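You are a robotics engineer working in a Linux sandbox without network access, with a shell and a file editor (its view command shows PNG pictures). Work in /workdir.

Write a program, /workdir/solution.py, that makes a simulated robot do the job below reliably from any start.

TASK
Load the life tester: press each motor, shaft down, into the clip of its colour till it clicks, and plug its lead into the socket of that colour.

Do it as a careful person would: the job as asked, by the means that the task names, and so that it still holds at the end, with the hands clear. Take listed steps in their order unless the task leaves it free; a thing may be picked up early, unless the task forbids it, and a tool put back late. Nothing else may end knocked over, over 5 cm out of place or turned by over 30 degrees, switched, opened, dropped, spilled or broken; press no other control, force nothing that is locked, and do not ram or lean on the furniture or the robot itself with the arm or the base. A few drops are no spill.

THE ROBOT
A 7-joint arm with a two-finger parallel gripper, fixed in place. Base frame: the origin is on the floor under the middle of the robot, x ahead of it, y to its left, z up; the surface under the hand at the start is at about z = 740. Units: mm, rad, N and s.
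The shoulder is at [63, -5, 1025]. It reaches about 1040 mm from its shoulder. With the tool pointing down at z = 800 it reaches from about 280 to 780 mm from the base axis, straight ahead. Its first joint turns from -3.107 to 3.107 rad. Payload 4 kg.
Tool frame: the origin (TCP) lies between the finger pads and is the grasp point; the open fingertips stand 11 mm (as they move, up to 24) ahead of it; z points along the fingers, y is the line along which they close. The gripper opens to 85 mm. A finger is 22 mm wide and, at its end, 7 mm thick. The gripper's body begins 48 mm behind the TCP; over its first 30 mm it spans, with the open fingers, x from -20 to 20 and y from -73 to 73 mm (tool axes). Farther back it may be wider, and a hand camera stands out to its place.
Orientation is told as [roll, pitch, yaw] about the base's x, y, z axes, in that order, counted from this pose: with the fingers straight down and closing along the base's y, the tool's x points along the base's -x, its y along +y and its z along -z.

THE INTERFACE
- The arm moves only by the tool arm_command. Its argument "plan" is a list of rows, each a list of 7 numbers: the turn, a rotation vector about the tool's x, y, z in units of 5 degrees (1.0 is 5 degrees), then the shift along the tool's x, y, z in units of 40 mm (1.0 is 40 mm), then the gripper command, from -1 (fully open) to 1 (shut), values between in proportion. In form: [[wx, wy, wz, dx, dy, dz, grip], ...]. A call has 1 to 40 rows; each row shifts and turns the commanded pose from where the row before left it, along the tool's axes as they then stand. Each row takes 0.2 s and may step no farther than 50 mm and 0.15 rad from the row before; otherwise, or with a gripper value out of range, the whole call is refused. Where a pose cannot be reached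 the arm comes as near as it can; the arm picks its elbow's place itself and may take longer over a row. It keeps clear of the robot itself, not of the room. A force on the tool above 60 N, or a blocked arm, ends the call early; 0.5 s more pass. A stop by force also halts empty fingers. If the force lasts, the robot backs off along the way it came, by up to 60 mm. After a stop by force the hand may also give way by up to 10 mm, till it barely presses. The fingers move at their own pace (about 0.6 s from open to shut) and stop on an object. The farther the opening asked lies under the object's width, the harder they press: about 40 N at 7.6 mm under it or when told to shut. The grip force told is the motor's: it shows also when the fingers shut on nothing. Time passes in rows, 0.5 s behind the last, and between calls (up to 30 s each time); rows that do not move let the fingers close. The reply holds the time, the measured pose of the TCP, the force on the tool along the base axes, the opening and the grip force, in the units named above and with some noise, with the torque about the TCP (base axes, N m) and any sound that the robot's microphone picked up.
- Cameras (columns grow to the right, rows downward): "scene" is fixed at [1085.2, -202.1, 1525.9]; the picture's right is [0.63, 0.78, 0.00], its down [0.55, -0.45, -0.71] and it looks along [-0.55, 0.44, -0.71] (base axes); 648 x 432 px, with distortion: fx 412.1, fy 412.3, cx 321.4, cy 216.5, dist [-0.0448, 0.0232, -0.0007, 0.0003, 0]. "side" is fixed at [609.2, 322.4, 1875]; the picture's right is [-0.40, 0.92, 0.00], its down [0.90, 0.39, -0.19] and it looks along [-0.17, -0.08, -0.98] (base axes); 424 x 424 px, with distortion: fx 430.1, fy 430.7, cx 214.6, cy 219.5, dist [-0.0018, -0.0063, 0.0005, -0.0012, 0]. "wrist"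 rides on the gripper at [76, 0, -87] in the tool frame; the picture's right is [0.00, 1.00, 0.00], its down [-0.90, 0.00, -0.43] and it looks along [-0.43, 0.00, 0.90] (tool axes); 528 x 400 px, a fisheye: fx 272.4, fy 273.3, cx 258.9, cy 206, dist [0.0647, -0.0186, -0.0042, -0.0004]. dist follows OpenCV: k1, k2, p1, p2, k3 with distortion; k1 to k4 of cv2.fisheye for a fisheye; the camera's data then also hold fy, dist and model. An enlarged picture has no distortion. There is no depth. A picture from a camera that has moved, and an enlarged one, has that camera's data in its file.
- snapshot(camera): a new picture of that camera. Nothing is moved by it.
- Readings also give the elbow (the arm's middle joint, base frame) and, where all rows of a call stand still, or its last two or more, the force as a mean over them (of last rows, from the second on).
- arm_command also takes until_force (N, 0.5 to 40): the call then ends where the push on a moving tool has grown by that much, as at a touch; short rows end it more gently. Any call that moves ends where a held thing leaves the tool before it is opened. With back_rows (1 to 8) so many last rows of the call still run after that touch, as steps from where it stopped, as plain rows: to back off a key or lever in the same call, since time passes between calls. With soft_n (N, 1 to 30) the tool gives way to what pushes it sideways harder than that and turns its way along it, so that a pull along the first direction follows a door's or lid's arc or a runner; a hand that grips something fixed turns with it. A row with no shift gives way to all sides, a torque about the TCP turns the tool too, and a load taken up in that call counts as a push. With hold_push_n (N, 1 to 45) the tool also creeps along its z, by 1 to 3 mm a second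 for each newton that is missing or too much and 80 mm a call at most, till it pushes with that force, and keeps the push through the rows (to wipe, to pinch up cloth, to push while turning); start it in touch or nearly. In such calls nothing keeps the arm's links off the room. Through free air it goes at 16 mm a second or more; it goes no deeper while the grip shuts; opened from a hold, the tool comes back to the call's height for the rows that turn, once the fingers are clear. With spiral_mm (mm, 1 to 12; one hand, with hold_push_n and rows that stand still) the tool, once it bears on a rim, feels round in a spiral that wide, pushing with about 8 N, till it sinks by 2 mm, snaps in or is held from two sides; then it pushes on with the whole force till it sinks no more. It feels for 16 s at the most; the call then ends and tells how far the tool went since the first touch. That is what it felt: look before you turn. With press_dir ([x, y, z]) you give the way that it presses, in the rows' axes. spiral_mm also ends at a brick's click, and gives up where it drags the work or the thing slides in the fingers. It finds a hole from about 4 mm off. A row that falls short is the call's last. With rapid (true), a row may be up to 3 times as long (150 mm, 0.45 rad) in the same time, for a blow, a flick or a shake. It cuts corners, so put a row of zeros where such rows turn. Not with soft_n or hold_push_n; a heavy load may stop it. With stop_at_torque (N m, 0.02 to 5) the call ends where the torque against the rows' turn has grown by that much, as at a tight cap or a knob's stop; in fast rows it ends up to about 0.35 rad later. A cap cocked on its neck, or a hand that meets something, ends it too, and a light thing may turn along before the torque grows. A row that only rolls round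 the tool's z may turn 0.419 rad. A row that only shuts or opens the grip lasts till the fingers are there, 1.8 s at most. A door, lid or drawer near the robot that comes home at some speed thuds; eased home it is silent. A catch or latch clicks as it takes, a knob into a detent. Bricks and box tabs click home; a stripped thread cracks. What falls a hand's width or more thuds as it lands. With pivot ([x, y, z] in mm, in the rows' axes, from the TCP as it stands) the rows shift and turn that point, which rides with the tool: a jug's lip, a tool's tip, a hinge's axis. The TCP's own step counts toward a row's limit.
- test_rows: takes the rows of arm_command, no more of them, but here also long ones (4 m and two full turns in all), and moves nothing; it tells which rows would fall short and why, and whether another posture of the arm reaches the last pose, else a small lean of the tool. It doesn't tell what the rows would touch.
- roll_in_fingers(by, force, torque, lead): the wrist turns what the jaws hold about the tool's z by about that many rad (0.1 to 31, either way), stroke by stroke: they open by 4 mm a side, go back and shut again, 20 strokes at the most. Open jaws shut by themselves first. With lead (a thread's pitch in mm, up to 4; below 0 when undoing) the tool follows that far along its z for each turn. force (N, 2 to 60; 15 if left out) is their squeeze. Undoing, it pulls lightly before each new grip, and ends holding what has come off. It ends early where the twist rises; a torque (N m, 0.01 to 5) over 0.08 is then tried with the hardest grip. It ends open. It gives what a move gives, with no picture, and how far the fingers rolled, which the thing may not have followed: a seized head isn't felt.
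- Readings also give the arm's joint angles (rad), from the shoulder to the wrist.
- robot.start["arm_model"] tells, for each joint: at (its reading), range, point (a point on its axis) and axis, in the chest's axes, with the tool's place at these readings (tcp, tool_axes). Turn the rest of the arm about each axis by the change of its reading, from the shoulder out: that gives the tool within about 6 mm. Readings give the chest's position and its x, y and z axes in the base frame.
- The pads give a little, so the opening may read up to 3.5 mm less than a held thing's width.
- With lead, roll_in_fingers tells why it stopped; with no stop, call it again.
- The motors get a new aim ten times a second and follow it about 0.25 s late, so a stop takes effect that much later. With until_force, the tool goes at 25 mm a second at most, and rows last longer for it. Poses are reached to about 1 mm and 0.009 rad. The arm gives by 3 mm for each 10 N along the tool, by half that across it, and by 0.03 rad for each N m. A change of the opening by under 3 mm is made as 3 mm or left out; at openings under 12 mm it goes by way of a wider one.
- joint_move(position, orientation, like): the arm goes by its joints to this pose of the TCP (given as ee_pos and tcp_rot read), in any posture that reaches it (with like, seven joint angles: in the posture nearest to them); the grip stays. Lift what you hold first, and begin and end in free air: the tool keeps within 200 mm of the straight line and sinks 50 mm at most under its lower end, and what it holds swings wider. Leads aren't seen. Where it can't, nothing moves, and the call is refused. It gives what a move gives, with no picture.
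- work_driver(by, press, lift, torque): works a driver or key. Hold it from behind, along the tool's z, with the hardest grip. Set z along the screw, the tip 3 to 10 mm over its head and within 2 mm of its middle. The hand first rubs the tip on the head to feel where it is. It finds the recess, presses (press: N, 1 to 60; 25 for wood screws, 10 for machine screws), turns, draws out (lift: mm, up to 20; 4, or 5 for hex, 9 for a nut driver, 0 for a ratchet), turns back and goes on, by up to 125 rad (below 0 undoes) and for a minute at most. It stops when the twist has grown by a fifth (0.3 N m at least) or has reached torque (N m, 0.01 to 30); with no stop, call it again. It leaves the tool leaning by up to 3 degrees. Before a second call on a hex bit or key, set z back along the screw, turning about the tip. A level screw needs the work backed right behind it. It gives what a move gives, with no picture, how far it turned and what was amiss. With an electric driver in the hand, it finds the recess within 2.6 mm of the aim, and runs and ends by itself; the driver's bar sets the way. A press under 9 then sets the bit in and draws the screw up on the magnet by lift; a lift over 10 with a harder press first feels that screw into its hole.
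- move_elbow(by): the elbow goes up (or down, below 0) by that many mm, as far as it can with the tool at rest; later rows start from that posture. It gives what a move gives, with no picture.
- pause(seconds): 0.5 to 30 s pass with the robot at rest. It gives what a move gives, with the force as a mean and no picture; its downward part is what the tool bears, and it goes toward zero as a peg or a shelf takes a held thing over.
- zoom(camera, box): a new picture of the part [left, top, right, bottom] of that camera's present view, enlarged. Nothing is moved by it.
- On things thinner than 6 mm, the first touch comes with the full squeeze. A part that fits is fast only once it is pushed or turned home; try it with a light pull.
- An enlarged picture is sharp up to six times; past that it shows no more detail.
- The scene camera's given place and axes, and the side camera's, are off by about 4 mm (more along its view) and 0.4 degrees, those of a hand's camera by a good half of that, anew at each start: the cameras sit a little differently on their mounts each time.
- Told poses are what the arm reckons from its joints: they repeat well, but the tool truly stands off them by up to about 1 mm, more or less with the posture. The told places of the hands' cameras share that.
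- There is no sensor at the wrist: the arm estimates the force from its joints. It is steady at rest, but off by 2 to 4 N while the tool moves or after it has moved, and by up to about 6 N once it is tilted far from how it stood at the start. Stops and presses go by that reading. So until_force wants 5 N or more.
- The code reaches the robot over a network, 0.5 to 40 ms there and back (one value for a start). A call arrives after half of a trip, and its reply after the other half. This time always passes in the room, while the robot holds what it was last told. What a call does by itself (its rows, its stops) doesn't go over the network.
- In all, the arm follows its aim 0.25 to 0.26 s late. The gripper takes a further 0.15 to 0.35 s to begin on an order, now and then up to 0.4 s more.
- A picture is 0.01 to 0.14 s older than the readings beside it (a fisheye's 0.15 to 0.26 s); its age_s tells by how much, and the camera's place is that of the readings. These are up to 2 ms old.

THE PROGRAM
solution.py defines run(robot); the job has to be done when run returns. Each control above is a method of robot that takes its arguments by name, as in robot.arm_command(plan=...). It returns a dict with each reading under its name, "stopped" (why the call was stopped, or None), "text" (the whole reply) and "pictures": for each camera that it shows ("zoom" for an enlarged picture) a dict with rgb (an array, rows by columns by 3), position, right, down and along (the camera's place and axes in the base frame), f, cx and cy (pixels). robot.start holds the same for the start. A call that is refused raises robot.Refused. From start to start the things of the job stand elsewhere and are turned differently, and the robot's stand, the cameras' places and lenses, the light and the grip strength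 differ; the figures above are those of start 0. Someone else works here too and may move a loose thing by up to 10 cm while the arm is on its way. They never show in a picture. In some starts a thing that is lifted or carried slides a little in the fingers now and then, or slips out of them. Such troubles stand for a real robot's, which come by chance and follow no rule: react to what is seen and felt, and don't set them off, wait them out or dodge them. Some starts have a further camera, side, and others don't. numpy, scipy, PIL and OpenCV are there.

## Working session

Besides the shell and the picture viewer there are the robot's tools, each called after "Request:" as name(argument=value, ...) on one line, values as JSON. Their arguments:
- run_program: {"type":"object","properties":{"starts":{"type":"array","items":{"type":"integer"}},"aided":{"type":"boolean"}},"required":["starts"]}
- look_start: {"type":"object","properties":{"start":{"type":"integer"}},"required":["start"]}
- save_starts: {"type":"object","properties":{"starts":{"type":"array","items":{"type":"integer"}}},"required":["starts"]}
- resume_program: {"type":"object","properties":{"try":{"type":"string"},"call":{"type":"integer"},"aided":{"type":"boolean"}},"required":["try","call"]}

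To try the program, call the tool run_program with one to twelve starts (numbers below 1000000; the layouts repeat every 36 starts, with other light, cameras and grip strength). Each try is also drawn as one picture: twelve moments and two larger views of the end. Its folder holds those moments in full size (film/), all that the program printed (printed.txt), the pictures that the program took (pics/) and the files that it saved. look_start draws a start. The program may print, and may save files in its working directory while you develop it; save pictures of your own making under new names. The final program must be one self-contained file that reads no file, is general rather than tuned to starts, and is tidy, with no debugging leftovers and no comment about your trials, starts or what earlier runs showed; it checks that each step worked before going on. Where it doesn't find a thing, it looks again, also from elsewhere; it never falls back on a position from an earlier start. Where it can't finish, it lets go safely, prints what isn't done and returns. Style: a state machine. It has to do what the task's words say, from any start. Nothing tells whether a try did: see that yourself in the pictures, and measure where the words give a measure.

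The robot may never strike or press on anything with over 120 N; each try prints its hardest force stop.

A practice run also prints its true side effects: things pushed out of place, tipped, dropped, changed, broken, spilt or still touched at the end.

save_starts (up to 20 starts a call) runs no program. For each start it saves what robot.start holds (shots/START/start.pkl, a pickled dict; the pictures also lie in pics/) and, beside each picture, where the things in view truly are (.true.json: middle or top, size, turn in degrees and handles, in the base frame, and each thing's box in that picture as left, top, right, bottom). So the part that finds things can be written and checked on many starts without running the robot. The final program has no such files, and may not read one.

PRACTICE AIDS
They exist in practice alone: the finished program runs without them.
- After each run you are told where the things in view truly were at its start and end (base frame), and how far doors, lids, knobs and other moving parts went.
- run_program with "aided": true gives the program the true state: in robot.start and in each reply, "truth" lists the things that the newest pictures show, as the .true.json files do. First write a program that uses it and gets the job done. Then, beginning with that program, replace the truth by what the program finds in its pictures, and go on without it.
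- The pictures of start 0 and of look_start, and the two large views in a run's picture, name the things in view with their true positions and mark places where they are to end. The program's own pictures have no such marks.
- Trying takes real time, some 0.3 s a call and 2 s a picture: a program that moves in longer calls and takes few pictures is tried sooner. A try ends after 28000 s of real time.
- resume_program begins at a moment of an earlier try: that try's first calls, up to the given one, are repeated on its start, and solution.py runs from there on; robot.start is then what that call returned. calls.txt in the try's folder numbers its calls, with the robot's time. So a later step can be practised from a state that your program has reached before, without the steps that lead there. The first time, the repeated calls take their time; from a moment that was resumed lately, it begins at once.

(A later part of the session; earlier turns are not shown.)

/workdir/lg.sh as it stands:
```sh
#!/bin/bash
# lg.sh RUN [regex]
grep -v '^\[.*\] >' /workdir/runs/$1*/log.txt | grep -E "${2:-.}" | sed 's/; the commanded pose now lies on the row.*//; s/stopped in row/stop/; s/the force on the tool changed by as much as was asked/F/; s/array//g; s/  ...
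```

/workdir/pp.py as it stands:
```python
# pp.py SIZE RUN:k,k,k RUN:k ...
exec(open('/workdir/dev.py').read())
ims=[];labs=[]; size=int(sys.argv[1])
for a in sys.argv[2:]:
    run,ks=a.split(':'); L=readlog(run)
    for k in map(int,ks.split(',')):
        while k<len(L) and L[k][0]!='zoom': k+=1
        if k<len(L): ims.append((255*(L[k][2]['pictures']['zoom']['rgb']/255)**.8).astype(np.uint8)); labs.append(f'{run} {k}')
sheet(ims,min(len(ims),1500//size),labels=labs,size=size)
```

Request:
run_program(starts=[10,3,4,5,6,7,8,11], aided=true)

```text
start 10: the program ran to its end; ended at 1871 s after 894 calls; force stops 0; side effects: none; picture: runs/035_start10/film.png
truly, at the start (base frame, mm): motor lead middle [438.0, 462.0, 745.0]; red test motor middle [492.0, 417.0, 752.0], turned -172.0 degrees; red-banded plug middle [406.0, 568.0, 746.0], turned -45.0 degrees; motor lead middle [757.0, 111.0, 743.0]; yellow test motor middle [706.0, 79.0, 752.0], turned 162.0 degrees; yellow-banded plug middle [833.0, 208.0, 746.0], turned -38.0 degrees; motor lead middle [393.0, 476.0, 743.0]; green test motor middle [343.0, 441.0, 752.0], turned 142.0 degrees; green-banded plug middle [474.0, 568.0, 746.0], turned -22.0 degrees; motor lead middle [833.0, 42.0, 745.0]; blue test motor middle [805.0, -1.0, 752.0], turned 29.0 degrees; blue-banded plug middle [917.0, 126.0, 746.0], turned -62.0 degrees; motor lead middle [344.0, 390.0, 751.0]; orange test motor middle [379.0, 266.0, 752.0], turned 15.0 degrees; orange-banded plug middle [309.0, 499.0, 746.0], turned -44.0 degrees; motor lead middle [762.0, 122.0, 747.0]
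truly, at the end (base frame, mm): motor lead middle [479.0, 442.0, 788.0]; red test motor middle [527.0, 463.0, 810.0], turned 25.0 degrees; red-banded plug middle [494.0, 430.0, 767.0], turned 135.0 degrees; motor lead middle [551.0, 374.0, 787.0]; yellow test motor middle [571.0, 419.0, 810.0], turned 56.0 degrees; yellow-banded plug middle [538.0, 386.0, 767.0], turned -45.0 degrees; motor lead middle [587.0, 320.0, 808.0]; green test motor middle [615.0, 375.0, 810.0], turned 101.0 degrees; green-banded plug middle [582.0, 342.0, 767.0], turned -45.0 degrees; motor lead middle [631.0, 286.0, 789.0]; blue test motor middle [658.0, 331.0, 810.0], turned 30.0 degrees; blue-banded plug middle [626.0, 298.0, 767.0], turned 135.0 degrees; motor lead middle [685.0, 234.0, 789.0]; orange test motor middle [702.0, 288.0, 810.0], turned 55.0 degrees; orange-banded plug middle [669.0, 255.0, 767.0], turned -45.0 degrees; motor lead middle [731.0, 207.0, 799.0]
calls 895 setbacks ['orange dropped 26.8', 'orange dropped 26.8', 'orange no way to take the plug 26.8', 'yellow missed 21.6', 'yellow missed 21.6', 'orange plug not found 36.1', 'orange dropped 26.8', 'orange no way to take the plug 26.8', 'orange dropped 26.8', 'orange missed 26.8']

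start 3: the program ran to its end; ended at 1565 s after 728 calls; force stops 0; side effects: none; picture: runs/035_start3/film.png
truly, at the start (base frame, mm): motor lead middle [713.0, 283.0, 747.0]; red test motor middle [740.0, 360.0, 752.0], turned 52.0 degrees; red-banded plug middle [733.0, 228.0, 746.0], turned -79.0 degrees; motor lead middle [516.0, -355.0, 743.0]; yellow test motor middle [456.0, -346.0, 752.0], turned 140.0 degrees; yellow-banded plug middle [637.0, -341.0, 746.0], turned -90.0 degrees; motor lead middle [515.0, 180.0, 746.0]; green test motor middle [456.0, 166.0, 752.0], turned -85.0 degrees; green-banded plug middle [637.0, 171.0, 746.0], turned -116.0 degrees; motor lead middle [506.0, -452.0, 745.0]; blue test motor middle [455.0, -461.0, 753.0], turned 99.0 degrees; blue-banded plug middle [607.0, -419.0, 746.0], turned -71.0 degrees; motor lead middle [585.0, 138.0, 750.0]; orange test motor middle [531.0, 75.0, 752.0], turned 99.0 degrees; orange-banded plug middle [681.0, 190.0, 746.0], turned -104.0 degrees; motor lead middle [552.0, -435.0, 749.0]
truly, at the end (base frame, mm): motor lead middle [555.0, 78.0, 792.0]; red test motor middle [600.0, 55.0, 810.0], turned -28.0 degrees; red-banded plug middle [552.0, 55.0, 767.0], turned -89.0 degrees; motor lead middle [555.0, -34.0, 799.0]; yellow test motor middle [600.0, -7.0, 810.0], turned 11.0 degrees; yellow-banded plug middle [553.0, -7.0, 767.0], turned 90.0 degrees; motor lead middle [563.0, -82.0, 798.0]; green test motor middle [600.0, -69.0, 810.0], turned -42.0 degrees; green-banded plug middle [553.0, -69.0, 767.0], turned 90.0 degrees; motor lead middle [546.0, -145.0, 792.0]; blue test motor middle [600.0, -131.0, 810.0], turned 25.0 degrees; blue-banded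 plug middle [553.0, -131.0, 767.0], turned 90.0 degrees; motor lead middle [561.0, -221.0, 792.0]; orange test motor middle [600.0, -193.0, 810.0], turned -15.0 degrees; orange-banded plug middle [553.0, -193.0, 767.0], turned -90.0 degrees; motor lead middle [555.0, -266.0, 788.0]
Not done: the red lead is not plugged in.
calls 729 setbacks ['red plug out 26.7', 'red missed 26.0', "red can't reach the clip 26.7", "red can't reach the clip 26.7", "red can't reach the clip 26.7", "red can't reach the clip 26.7", "red can't reach the clip 26.7", "red can't reach the clip 26.7", "red can't reach the clip 26.7", "red can't reach the clip 26.7", "red can't reach the clip 26.7", "red can't reach the clip 26.7"]

start 4: the program ran to its end; ended at 1222 s after 535 calls; force stops 0; side effects: none; picture: runs/035_start4/film.png
truly, at the start (base frame, mm): motor lead middle [438.0, 146.0, 744.0]; red test motor middle [465.0, 226.0, 752.0], turned 98.0 degrees; red-banded plug middle [466.0, 41.0, 746.0], turned -120.0 degrees; motor lead middle [519.0, -440.0, 745.0]; yellow test motor middle [466.0, -451.0, 752.0], turned -27.0 degrees; yellow-banded plug middle [637.0, -439.0, 746.0], turned -113.0 degrees; motor lead middle [631.0, 120.0, 744.0]; green test motor middle [730.0, 116.0, 752.0], turned 86.0 degrees; green-banded plug middle [645.0, 56.0, 746.0], turned -116.0 degrees; motor lead middle [547.0, -576.0, 746.0]; blue test motor middle [471.0, -557.0, 752.0], turned -46.0 degrees; blue-banded plug middle [637.0, -561.0, 746.0], turned -89.0 degrees; motor lead middle [519.0, 23.0, 743.0]; orange test motor middle [504.0, -51.0, 752.0], turned -158.0 degrees; orange-banded plug middle [540.0, 133.0, 746.0], turned -77.0 degrees; motor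 lead middle [734.0, -468.0, 745.0]
truly, at the end (base frame, mm): motor lead middle [558.0, -67.0, 801.0]; red test motor middle [600.0, -45.0, 810.0], turned 29.0 degrees; red-banded plug middle [553.0, -45.0, 767.0], turned 90.0 degrees; motor lead middle [545.0, -125.0, 802.0]; yellow test motor middle [600.0, -107.0, 810.0], turned -27.0 degrees; yellow-banded plug middle [553.0, -107.0, 768.0], turned 89.0 degrees; motor lead middle [555.0, -179.0, 798.0]; green test motor middle [600.0, -169.0, 810.0], turned -17.0 degrees; green-banded plug middle [553.0, -169.0, 767.0], turned -91.0 degrees; motor lead middle [556.0, -250.0, 801.0]; blue test motor middle [600.0, -231.0, 810.0], turned 40.0 degrees; blue-banded plug middle [553.0, -231.0, 767.0], turned -90.0 degrees; motor lead middle [549.0, -320.0, 793.0]; orange test motor middle [600.0, -293.0, 810.0], turned 99.0 degrees; orange-banded plug middle [553.0, -293.0, 767.0], turned 90.0 degrees; motor lead middle [551.0, -380.0, 789.0]
calls 536 setbacks ['green dropped 26.8']

start 5: the program ran to its end; ended at 1126 s after 486 calls; force stops 0; side effects: none; picture: runs/035_start5/film.png
truly, at the start (base frame, mm): motor lead middle [445.0, 115.0, 744.0]; red test motor middle [421.0, 9.0, 752.0], turned -41.0 degrees; red-banded plug middle [518.0, 177.0, 746.0], turned -67.0 degrees; motor lead middle [564.0, -406.0, 745.0]; yellow test motor middle [518.0, -471.0, 752.0], turned -138.0 degrees; yellow-banded plug middle [632.0, -322.0, 746.0], turned -93.0 degrees; motor lead middle [444.0, 281.0, 762.0]; green test motor middle [423.0, 364.0, 754.0], turned 148.0 degrees; green-banded plug middle [413.0, 165.0, 748.0], turned -87.0 degrees; motor lead middle [573.0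, -422.0, 744.0]; blue test motor middle [518.0, -418.0, 752.0], turned 15.0 degrees; blue-banded plug middle [687.0, -414.0, 746.0], turned -60.0 degrees; motor lead middle [569.0, 331.0, 745.0]; orange test motor middle [519.0, 330.0, 752.0], turned -10.0 degrees; orange-banded plug middle [687.0, 337.0, 746.0], turned -77.0 degrees; motor lead middle [563.0, -362.0, 744.0]
truly, at the end (base frame, mm): motor lead middle [604.0, 115.0, 787.0]; red test motor middle [650.0, 105.0, 810.0], turned 15.0 degrees; red-banded plug middle [603.0, 105.0, 767.0], turned 90.0 degrees; motor lead middle [611.0, 56.0, 798.0]; yellow test motor middle [650.0, 43.0, 810.0], turned 85.0 degrees; yellow-banded plug middle [603.0, 43.0, 767.0], turned 90.0 degrees; motor lead middle [603.0, -1.0, 798.0]; green test motor middle [650.0, -19.0, 810.0], turned -65.0 degrees; green-banded plug middle [603.0, -19.0, 767.0], turned -90.0 degrees; motor lead middle [609.0, -51.0, 793.0]; blue test motor middle [650.0, -81.0, 810.0], turned -48.0 degrees; blue-banded plug middle [603.0, -81.0, 767.0], turned 90.0 degrees; motor lead middle [601.0, -118.0, 786.0]; orange test motor middle [650.0, -143.0, 810.0], turned -12.0 degrees; orange-banded plug middle [603.0, -143.0, 767.0], turned 90.0 degrees; motor lead middle [602.0, -222.0, 786.0]
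calls 487 setbacks []

start 6: the program ran to its end; ended at 1174 s after 497 calls; force stops 0; side effects: none; picture: runs/035_start6/film.png
truly, at the start (base frame, mm): motor lead middle [607.0, 32.0, 744.0]; red test motor middle [478.0, 22.0, 752.0], turned -66.0 degrees; red-banded plug middle [730.0, 19.0, 746.0], turned -125.0 degrees; motor lead middle [488.0, -451.0, 745.0]; yellow test motor middle [467.0, -392.0, 753.0], turned 88.0 degrees; yellow-banded plug middle [581.0, -513.0, 746.0], turned -76.0 degrees; motor lead middle [492.0, 0.0, 745.0]; green test motor middle [455.0, -32.0, 752.0], turned 111.0 degrees; green-banded plug middle [607.0, 16.0, 746.0], turned -115.0 degrees; motor lead middle [629.0, -638.0, 747.0]; blue test motor middle [690.0, -687.0, 752.0], turned 38.0 degrees; blue-banded plug middle [645.0, -696.0, 746.0], turned -119.0 degrees; motor lead middle [644.0, 66.0, 746.0]; orange test motor middle [633.0, -50.0, 752.0], turned -19.0 degrees; orange-banded plug middle [720.0, 110.0, 746.0], turned -102.0 degrees; motor lead middle [519.0, -605.0, 751.0]
truly, at the end (base frame, mm): motor lead middle [541.0, -169.0, 803.0]; red test motor middle [600.0, -145.0, 810.0], turned 32.0 degrees; red-banded plug middle [553.0, -145.0, 767.0], turned -90.0 degrees; motor lead middle [556.0, -227.0, 796.0]; yellow test motor middle [600.0, -207.0, 810.0], turned 18.0 degrees; yellow-banded plug middle [553.0, -207.0, 767.0], turned 90.0 degrees; motor lead middle [549.0, -290.0, 809.0]; green test motor middle [600.0, -269.0, 810.0], turned -31.0 degrees; green-banded plug middle [553.0, -269.0, 767.0], turned 90.0 degrees; motor lead middle [559.0, -322.0, 791.0]; blue test motor middle [600.0, -331.0, 810.0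], turned 9.0 degrees; blue-banded plug middle [553.0, -331.0, 767.0], turned -90.0 degrees; motor lead middle [550.0, -415.0, 792.0]; orange test motor middle [600.0, -393.0, 810.0], turned 2.0 degrees; orange-banded plug middle [553.0, -393.0, 767.0], turned -90.0 degrees; motor lead middle [570.0, -481.0, 799.0]
calls 498 setbacks ['black dropped 37.6', 'red dropped 26.8']

start 7: the program ran to its end; ended at 1385 s after 605 calls; force stops 0; side effects: none; picture: runs/035_start7/film.png
truly, at the start (base frame, mm): motor lead middle [520.0, 149.0, 743.0]; red test motor middle [473.0, 133.0, 752.0], turned -10.0 degrees; red-banded plug middle [628.0, 131.0, 746.0], turned -100.0 degrees; motor lead middle [543.0, -447.0, 752.0]; yellow test motor middle [469.0, -435.0, 752.0], turned 118.0 degrees; yellow-banded plug middle [637.0, -438.0, 746.0], turned -113.0 degrees; motor lead middle [514.0, 85.0, 745.0]; green test motor middle [455.0, 72.0, 752.0], turned 83.0 degrees; green-banded plug middle [637.0, 71.0, 746.0], turned -108.0 degrees; motor lead middle [615.0, -642.0, 768.0]; blue test motor middle [579.0, -689.0, 752.0], turned -59.0 degrees; blue-banded plug middle [665.0, -609.0, 746.0], turned -105.0 degrees; motor lead middle [377.0, 76.0, 756.0]; orange test motor middle [354.0, 156.0, 754.0], turned 158.0 degrees; orange-banded plug middle [389.0, -40.0, 747.0], turned -158.0 degrees; motor lead middle [444.0, -554.0, 755.0]
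truly, at the end (base frame, mm): motor lead middle [556.0, -38.0, 798.0]; red test motor middle [600.0, -45.0, 810.0], turned 113.0 degrees; red-banded plug middle [553.0, -45.0, 767.0], turned -90.0 degrees; motor lead middle [564.0, -111.0, 802.0]; yellow test motor middle [600.0, -107.0, 810.0], turned -14.0 degrees; yellow-banded plug middle [553.0, -107.0, 767.0], turned -90.0 degrees; motor lead middle [560.0, -192.0, 801.0]; green test motor middle [600.0, -169.0, 810.0], turned -10.0 degrees; green-banded plug middle [553.0, -169.0, 767.0], turned 90.0 degrees; motor lead middle [561.0, -261.0, 809.0]; blue test motor middle [600.0, -231.0, 810.0], turned -90.0 degrees; blue-banded plug middle [553.0, -231.0, 767.0], turned 90.0 degrees; motor lead middle [564.0, -300.0, 802.0]; orange test motor middle [600.0, -293.0, 810.0], turned -60.0 degrees; orange-banded plug middle [553.0, -293.0, 767.0], turned -90.0 degrees; motor lead middle [546.0, -377.0, 814.0]
calls 606 setbacks ['orange not found', 'orange plug not found 26.9', 'orange not found', 'orange plug not found 26.9', 'blue moved again 37.9']

start 8: the program ran to its end; ended at 1943 s after 920 calls; force stops 0; side effects: none; picture: runs/035_start8/film.png
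truly, at the start (base frame, mm): motor lead middle [283.0, -87.0, 713.0]; red test motor middle [384.0, -98.0, 752.0], turned -73.0 degrees; red-banded plug middle [252.0, -82.0, 610.0], turned -147.0 degrees; motor lead middle [547.0, -559.0, 749.0]; yellow test motor middle [472.0, -541.0, 752.0], turned -74.0 degrees; yellow-banded plug middle [637.0, -539.0, 746.0], turned -110.0 degrees; motor lead middle [535.0, -27.0, 744.0]; green test motor middle [472.0, -31.0, 752.0], turned -73.0 degrees; green-banded plug middle [637.0, -32.0, 746.0], turned -82.0 degrees; motor lead middle [673.0, -521.0, 746.0]; blue test motor middle [718.0, -494.0, 752.0], turned -64.0 degrees; blue-banded plug middle [656.0, -587.0, 746.0], turned -107.0 degrees; motor lead middle [513.0, 90.0, 744.0]; orange test motor middle [458.0, 84.0, 752.0], turned -63.0 degrees; orange-banded plug middle [637.0, 89.0, 746.0], turned -94.0 degrees; motor lead middle [419.0, -480.0, 744.0]
truly, at the end (base frame, mm): motor lead middle [549.0, -113.0, 802.0]; red test motor middle [600.0, -145.0, 810.0], turned -42.0 degrees; red-banded plug middle [553.0, -145.0, 767.0], turned -90.0 degrees; motor lead middle [567.0, -206.0, 803.0]; yellow test motor middle [600.0, -207.0, 810.0], turned -40.0 degrees; yellow-banded plug middle [553.0, -207.0, 767.0], turned -90.0 degrees; motor lead middle [547.0, -278.0, 796.0]; green test motor middle [600.0, -269.0, 810.0], turned 140.0 degrees; green-banded plug middle [553.0, -269.0, 767.0], turned 90.0 degrees; motor lead middle [541.0, -355.0, 807.0]; blue test motor middle [600.0, -331.0, 810.0], turned -1.0 degrees; blue-banded plug middle [553.0, -331.0, 767.0], turned -90.0 degrees; motor lead middle [556.0, -424.0, 801.0]; orange test motor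 middle [600.0, -393.0, 810.0], turned -2.0 degrees; orange-banded plug middle [553.0, -393.0, 767.0], turned 90.0 degrees; motor lead middle [550.0, -484.0, 798.0]
calls 921 setbacks ['green missed 26.9', 'green no motor in the clip 36.0', 'green dropped 38.4', 'green moved again 38.4']

start 11: the program ran to its end; ended at 1872 s after 863 calls; force stops 0; side effects: none; picture: runs/035_start11/film.png
truly, at the start (base frame, mm): motor lead middle [505.0, -6.0, 746.0]; red test motor middle [422.0, 29.0, 752.0], turned -74.0 degrees; red-banded plug middle [587.0, 26.0, 746.0], turned -62.0 degrees; motor lead middle [467.0, -460.0, 745.0]; yellow test motor middle [431.0, -418.0, 752.0], turned 31.0 degrees; yellow-banded plug middle [542.0, -548.0, 746.0], turned -101.0 degrees; motor lead middle [317.0, -14.0, 758.0]; green test motor middle [358.0, -100.0, 752.0], turned -84.0 degrees; green-banded plug middle [280.0, 97.0, 748.0], turned 115.0 degrees; motor lead middle [473.0, -670.0, 744.0]; blue test motor middle [419.0, -667.0, 752.0], turned 28.0 degrees; blue-banded plug middle [587.0, -663.0, 746.0], turned -71.0 degrees; motor lead middle [376.0, -25.0, 744.0]; orange test motor middle [366.0, -155.0, 752.0], turned -7.0 degrees; orange-banded plug middle [387.0, 87.0, 746.0], turned -61.0 degrees; motor lead middle [477.0, -615.0, 751.0]
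truly, at the end (base frame, mm): motor lead middle [524.0, -131.0, 807.0]; red test motor middle [551.0, -145.0, 816.0], turned 1.0 degrees; red-banded plug middle [503.0, -145.0, 767.0], turned 90.0 degrees; motor lead middle [511.0, -187.0, 806.0]; yellow test motor middle [550.0, -207.0, 810.0], turned -19.0 degrees; yellow-banded plug middle [503.0, -207.0, 767.0], turned 91.0 degrees; motor lead middle [503.0, -290.0, 791.0]; green test motor middle [550.0, -269.0, 810.0], turned -68.0 degrees; green-banded plug middle [503.0, -269.0, 767.0], turned -90.0 degrees; motor lead middle [494.0, -356.0, 793.0]; blue test motor middle [550.0, -331.0, 810.0], turned -5.0 degrees; blue-banded plug middle [503.0, -331.0, 767.0], turned 90.0 degrees; motor lead middle [504.0, -407.0, 787.0]; orange test motor middle [550.0, -393.0, 810.0], turned 57.0 degrees; orange-banded plug middle [503.0, -393.0, 767.0], turned -90.0 degrees; motor lead middle [506.0, -476.0, 804.0]
calls 864 setbacks ['green dropped 37.9', 'green not found', 'green moved again 26.7', 'black moved again 38.4', 'black missed 38.4', 'black moved again 38.4', 'orange missed 26.7', 'orange missed 27.6', 'red no click 36.0']
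```

```bash
cd /workdir; ./lg.sh 035_start11 'red|pop|push|in clip|width|eased|truth' 130 | awk -F'[][]' '$2>=590' | grep -v -E 'eased' | cut -c1-110 | head -60; echo; ./lg.sh 035_start3 . 130 | awk -F'[][]' '$2>=440' | grep -A14 'seen red' | head -40
```

```text
[592] width 15.3
[599] entered [2.8 -0. -0.2] [-0.8 -0.1 0.1]
[599] entered [2.8 -0. -0.2] [-0.8 -0.1 0.1]
[600] push [495.1 -144.8 788.9] [-0.6 -2.3 -1.3] True
[600] push [495.1 -144.8 788.9] [-0.6 -2.3 -1.3] True
[602] truth [([503.0, -145.0, 767.0], 90.0)] Counter({'click': 1, 'pop': 1})
[612] width 24.8
[629] in clip [-1.9 -0.6 0.7] 0.66 twist -2.09 (0, 0, 0.0)
[632] width 24.8 [0.4 -0.4 1.1]
[636] width 24.8 [0.3 -1. -0.9]
[641] push [549.9 -454.7 853.5] [-5.4 5.4 27.5] True
[641] push [549.9 -454.7 853.5] [-5.4 5.4 27.5] True
[648] truth [] True 19.1
[658] width 14.8
[665] entered [2.1 -0.4 0.3] [-0.6 -1.9 -1.2]
[665] entered [2.1 -0.4 0.3] [-0.6 -1.9 -1.2]
[666] push [497. -455.6 787.7] [-3.8 -1.1 3.1] True
[666] push [497. -455.6 787.7] [-3.8 -1.1 3.1] True
[668] truth [] Counter({'click': 1, 'pop': 1})
[678] width 24.8
[695] in clip [-0.6 0.2 1.4] 0.7 twist 2.09 (0, 0, 0.0)
[698] width 24.4 [0.8 -1.4 1.6]
[702] width 24.4 [0.1 -1.6 2.3]
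[707] push [550.4 -267.5 853.7] [-3.5 -0.2 4.6] True
[707] push [550.4 -267.5 853.7] [-3.5 -0.2 4.6] True
[710] truth [([550.0, -269.0, 810.0], -68.0)] True 19.2
[720] width 14.8
[727] entered [2.4 -0.1 0.2] [-1.1 -2.6 -0.6]
[727] entered [2.4 -0.1 0.2] [-1.1 -2.6 -0.6]
[728] push [496.3 -269.3 788.7] [-4. 1.1 1.8] True
[728] push [496.3 -269.3 788.7] [-4. 1.1 1.8] True
[730] truth [([503.0, -269.0, 767.0], -90.0)] Counter({'click': 1, 'pop': 1})
[734] in clip [-1.3 -0.2 0.4] 0.72 twist 0.0 (0, 0, 0.0)
[737] width 24.4 [1.4 -1.1 0.8]
[742] push [551.2 -393.1 853.8] [0.4 -2.5 2. ] False
[753] push [551.4 -392.9 853.5] [-13.2 9.8 47.3] False
[760] truth [([550.0, -393.0, 810.0], 57.0)] False 19.1
[764] in clip [-1. -0.2 0.2] 0.67 twist 0.0 (0, 0, 0.0)
[767] width 24.8 [1.1 -0.9 -0.1]
[772] push [550.8 -329.3 853.6] [-1.3 1.7 2.2] False
[783] push [551. -330.9 853.6] [-16.2 11.4 49.6] False
[790] truth [([550.0, -331.0, 810.0], -5.0)] False 19.2
[794] in clip [-0.8 -0. 0.6] 0.74 twist 0.0 (0, 0, 0.0)
[797] width 24.8 [-1. -2.5 -0.2]
[802] push [550.1 -205.3 854.9] [-2. 2.3 5.8] False
[811] push [550.2 -205.1 853.8] [-13.1 5.7 47.7] False
[816] truth [([550.0, -207.0, 810.0], -19.0)] False 20.7
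[835] seen red 0.36 0.3 0.72
[838] in clip [-0.2 -0.3 0.3] 0.23 twist 0.0 (0, 0, 0.0)
[841] width 25.6 [2.9 2.1 5.8]
[846] push [538.4 -146. 850.2] [-1.4 -1. 1.1] False
[855] push [538.9 -145.6 847.5] [-20.3 5.1 48. ] False
[862] truth [([551.0, -145.0, 816.0], 1.0)] False 17.0

[478] seen red 0.72 2.5 0.8
[481] seen red 0.76 2.5 0.79
[484] seen red 0.7 2.5 0.8
[484] SETBACK red plug out 26.7
[487] plug red (([-41.4, -0.2, -44.7]), -3.11, -0.02) 0.88
[490] plug red (([-40. , 4.6, -60.3]), -3.1, 0.84) 0.79
[490] plan red 7 1.5 [27. -5. 3.2 3.1 0. -0.2] turn -0.0 lean 0.0
[493] hover [-0.3 8.8 15.6] 767.1 pitch -0.08 roll -0.01 0.72
[493] plan red 7 0.8 [27. -5. 3.2 3.1 0. 0. ] turn -0.0 lean 0.0
[497] hover [-25.7 0.3 32.5] 797.3 pitch -0.86 roll 1.49 0.66
[498] ! out of reach, approached as far as the arm can: row 23 (row 23: joint 6 at its end (1 is at the shoulder); short by 0.0 mm
[499] ! out of reach, approached as far as the arm can: row 1 (row 1: joint 6 at its end (1 is at the shoulder); short by 6.0 mm a
[499] down [-1.2 8.4 32.4] [2.9 15.5 3.6]
[500] SETBACK red missed 26.0
[501] ! out of reach, approached as far as the arm can: row 1 (row 1: joint 6 at its end (1 is at the shoulder); short by 22.0 mm 
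[501] SETBACK red can't reach the clip 26.7
[502] ! out of reach, approached as far as the arm can: row 1 (row 1: joint 6 at its end (1 is at the shoulder); short by 20.0 mm 
```

```bash
cd /workdir && python pp.py 300 035_start3:478,481,487,490,493,497 035_start11:835,838; ./lg.sh 035_start3 . 130 | awk -F'[][]' '$2>=370 && $2<=440' | grep -A16 'plug red' | head -30; ./lg.sh 035_start11 . 130 | grep -B9 -A3 'heard: pop'; ./lg.sh 035_start11 'truth|plan red' 100 | awk -F'[][]' '$2<=600' | tail -8
```

```text
[440] plug red (([-145.7, -23.3, -60. ]), 0.26, 1.56) 0.77
[440] plan red 7 1.1 [27. -5. 3.2 3.1 0. 0. ] turn 2.9 lean -0.0
[556] truth [([550.0, -145.0, 813.0], -6.0)] False 20.6
[556] SETBACK red no click 36.0
[560] in clip [-0.3 0.1 0.5] 0.41 twist 0.0 (0, 0, 0.0)
[563] ! stop 1: the held thing left the tool (=)
[563] width 24.4 [-0.5 -2.7 1.1]
[568] ! stop 14: F
[568] push [551.8 -144. 857. ] [0.2 0.6 3.2] False
[578] ! heard: snap
[578] push [553.5 -144. 854.6] [-8.7 5.2 49.7] True
[579] ! heard: pop | stop 2: the held thing left the tool (=)
[579] eased [554.2 -144.2 855.9] [0.4 -0.4 1.7] True
[582] truth [([550.0, -145.0, 812.0], -13.0)] True 21.4
[586] plug red (([-105.7, 15.8, -63.7]), -0.44, 0.19) 0.98
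[375] truth [([550.0, -393.0, 810.0], 58.0)] True 19.2
[432] truth [([503.0, -393.0, 767.0], -90.0)] Counter({'click': 1})
[474] truth [([550.0, -207.0, 810.0], -19.0)] True 19.1
[497] truth [([503.0, -207.0, 767.0], 90.0)] Counter({'click': 1})
[501] plan red 5 1.4 [38. 16. 8.8 0. 0. 0.7] turn 0.0 lean 0.29
[556] truth [([550.0, -145.0, 813.0], -6.0)] False 20.6
[582] truth [([550.0, -145.0, 812.0], -13.0)] True 21.4
[586] plan red 7 2.1 [27. -5. 3.2 3.1 0. -0.2] turn 3.6 lean 0.0
```

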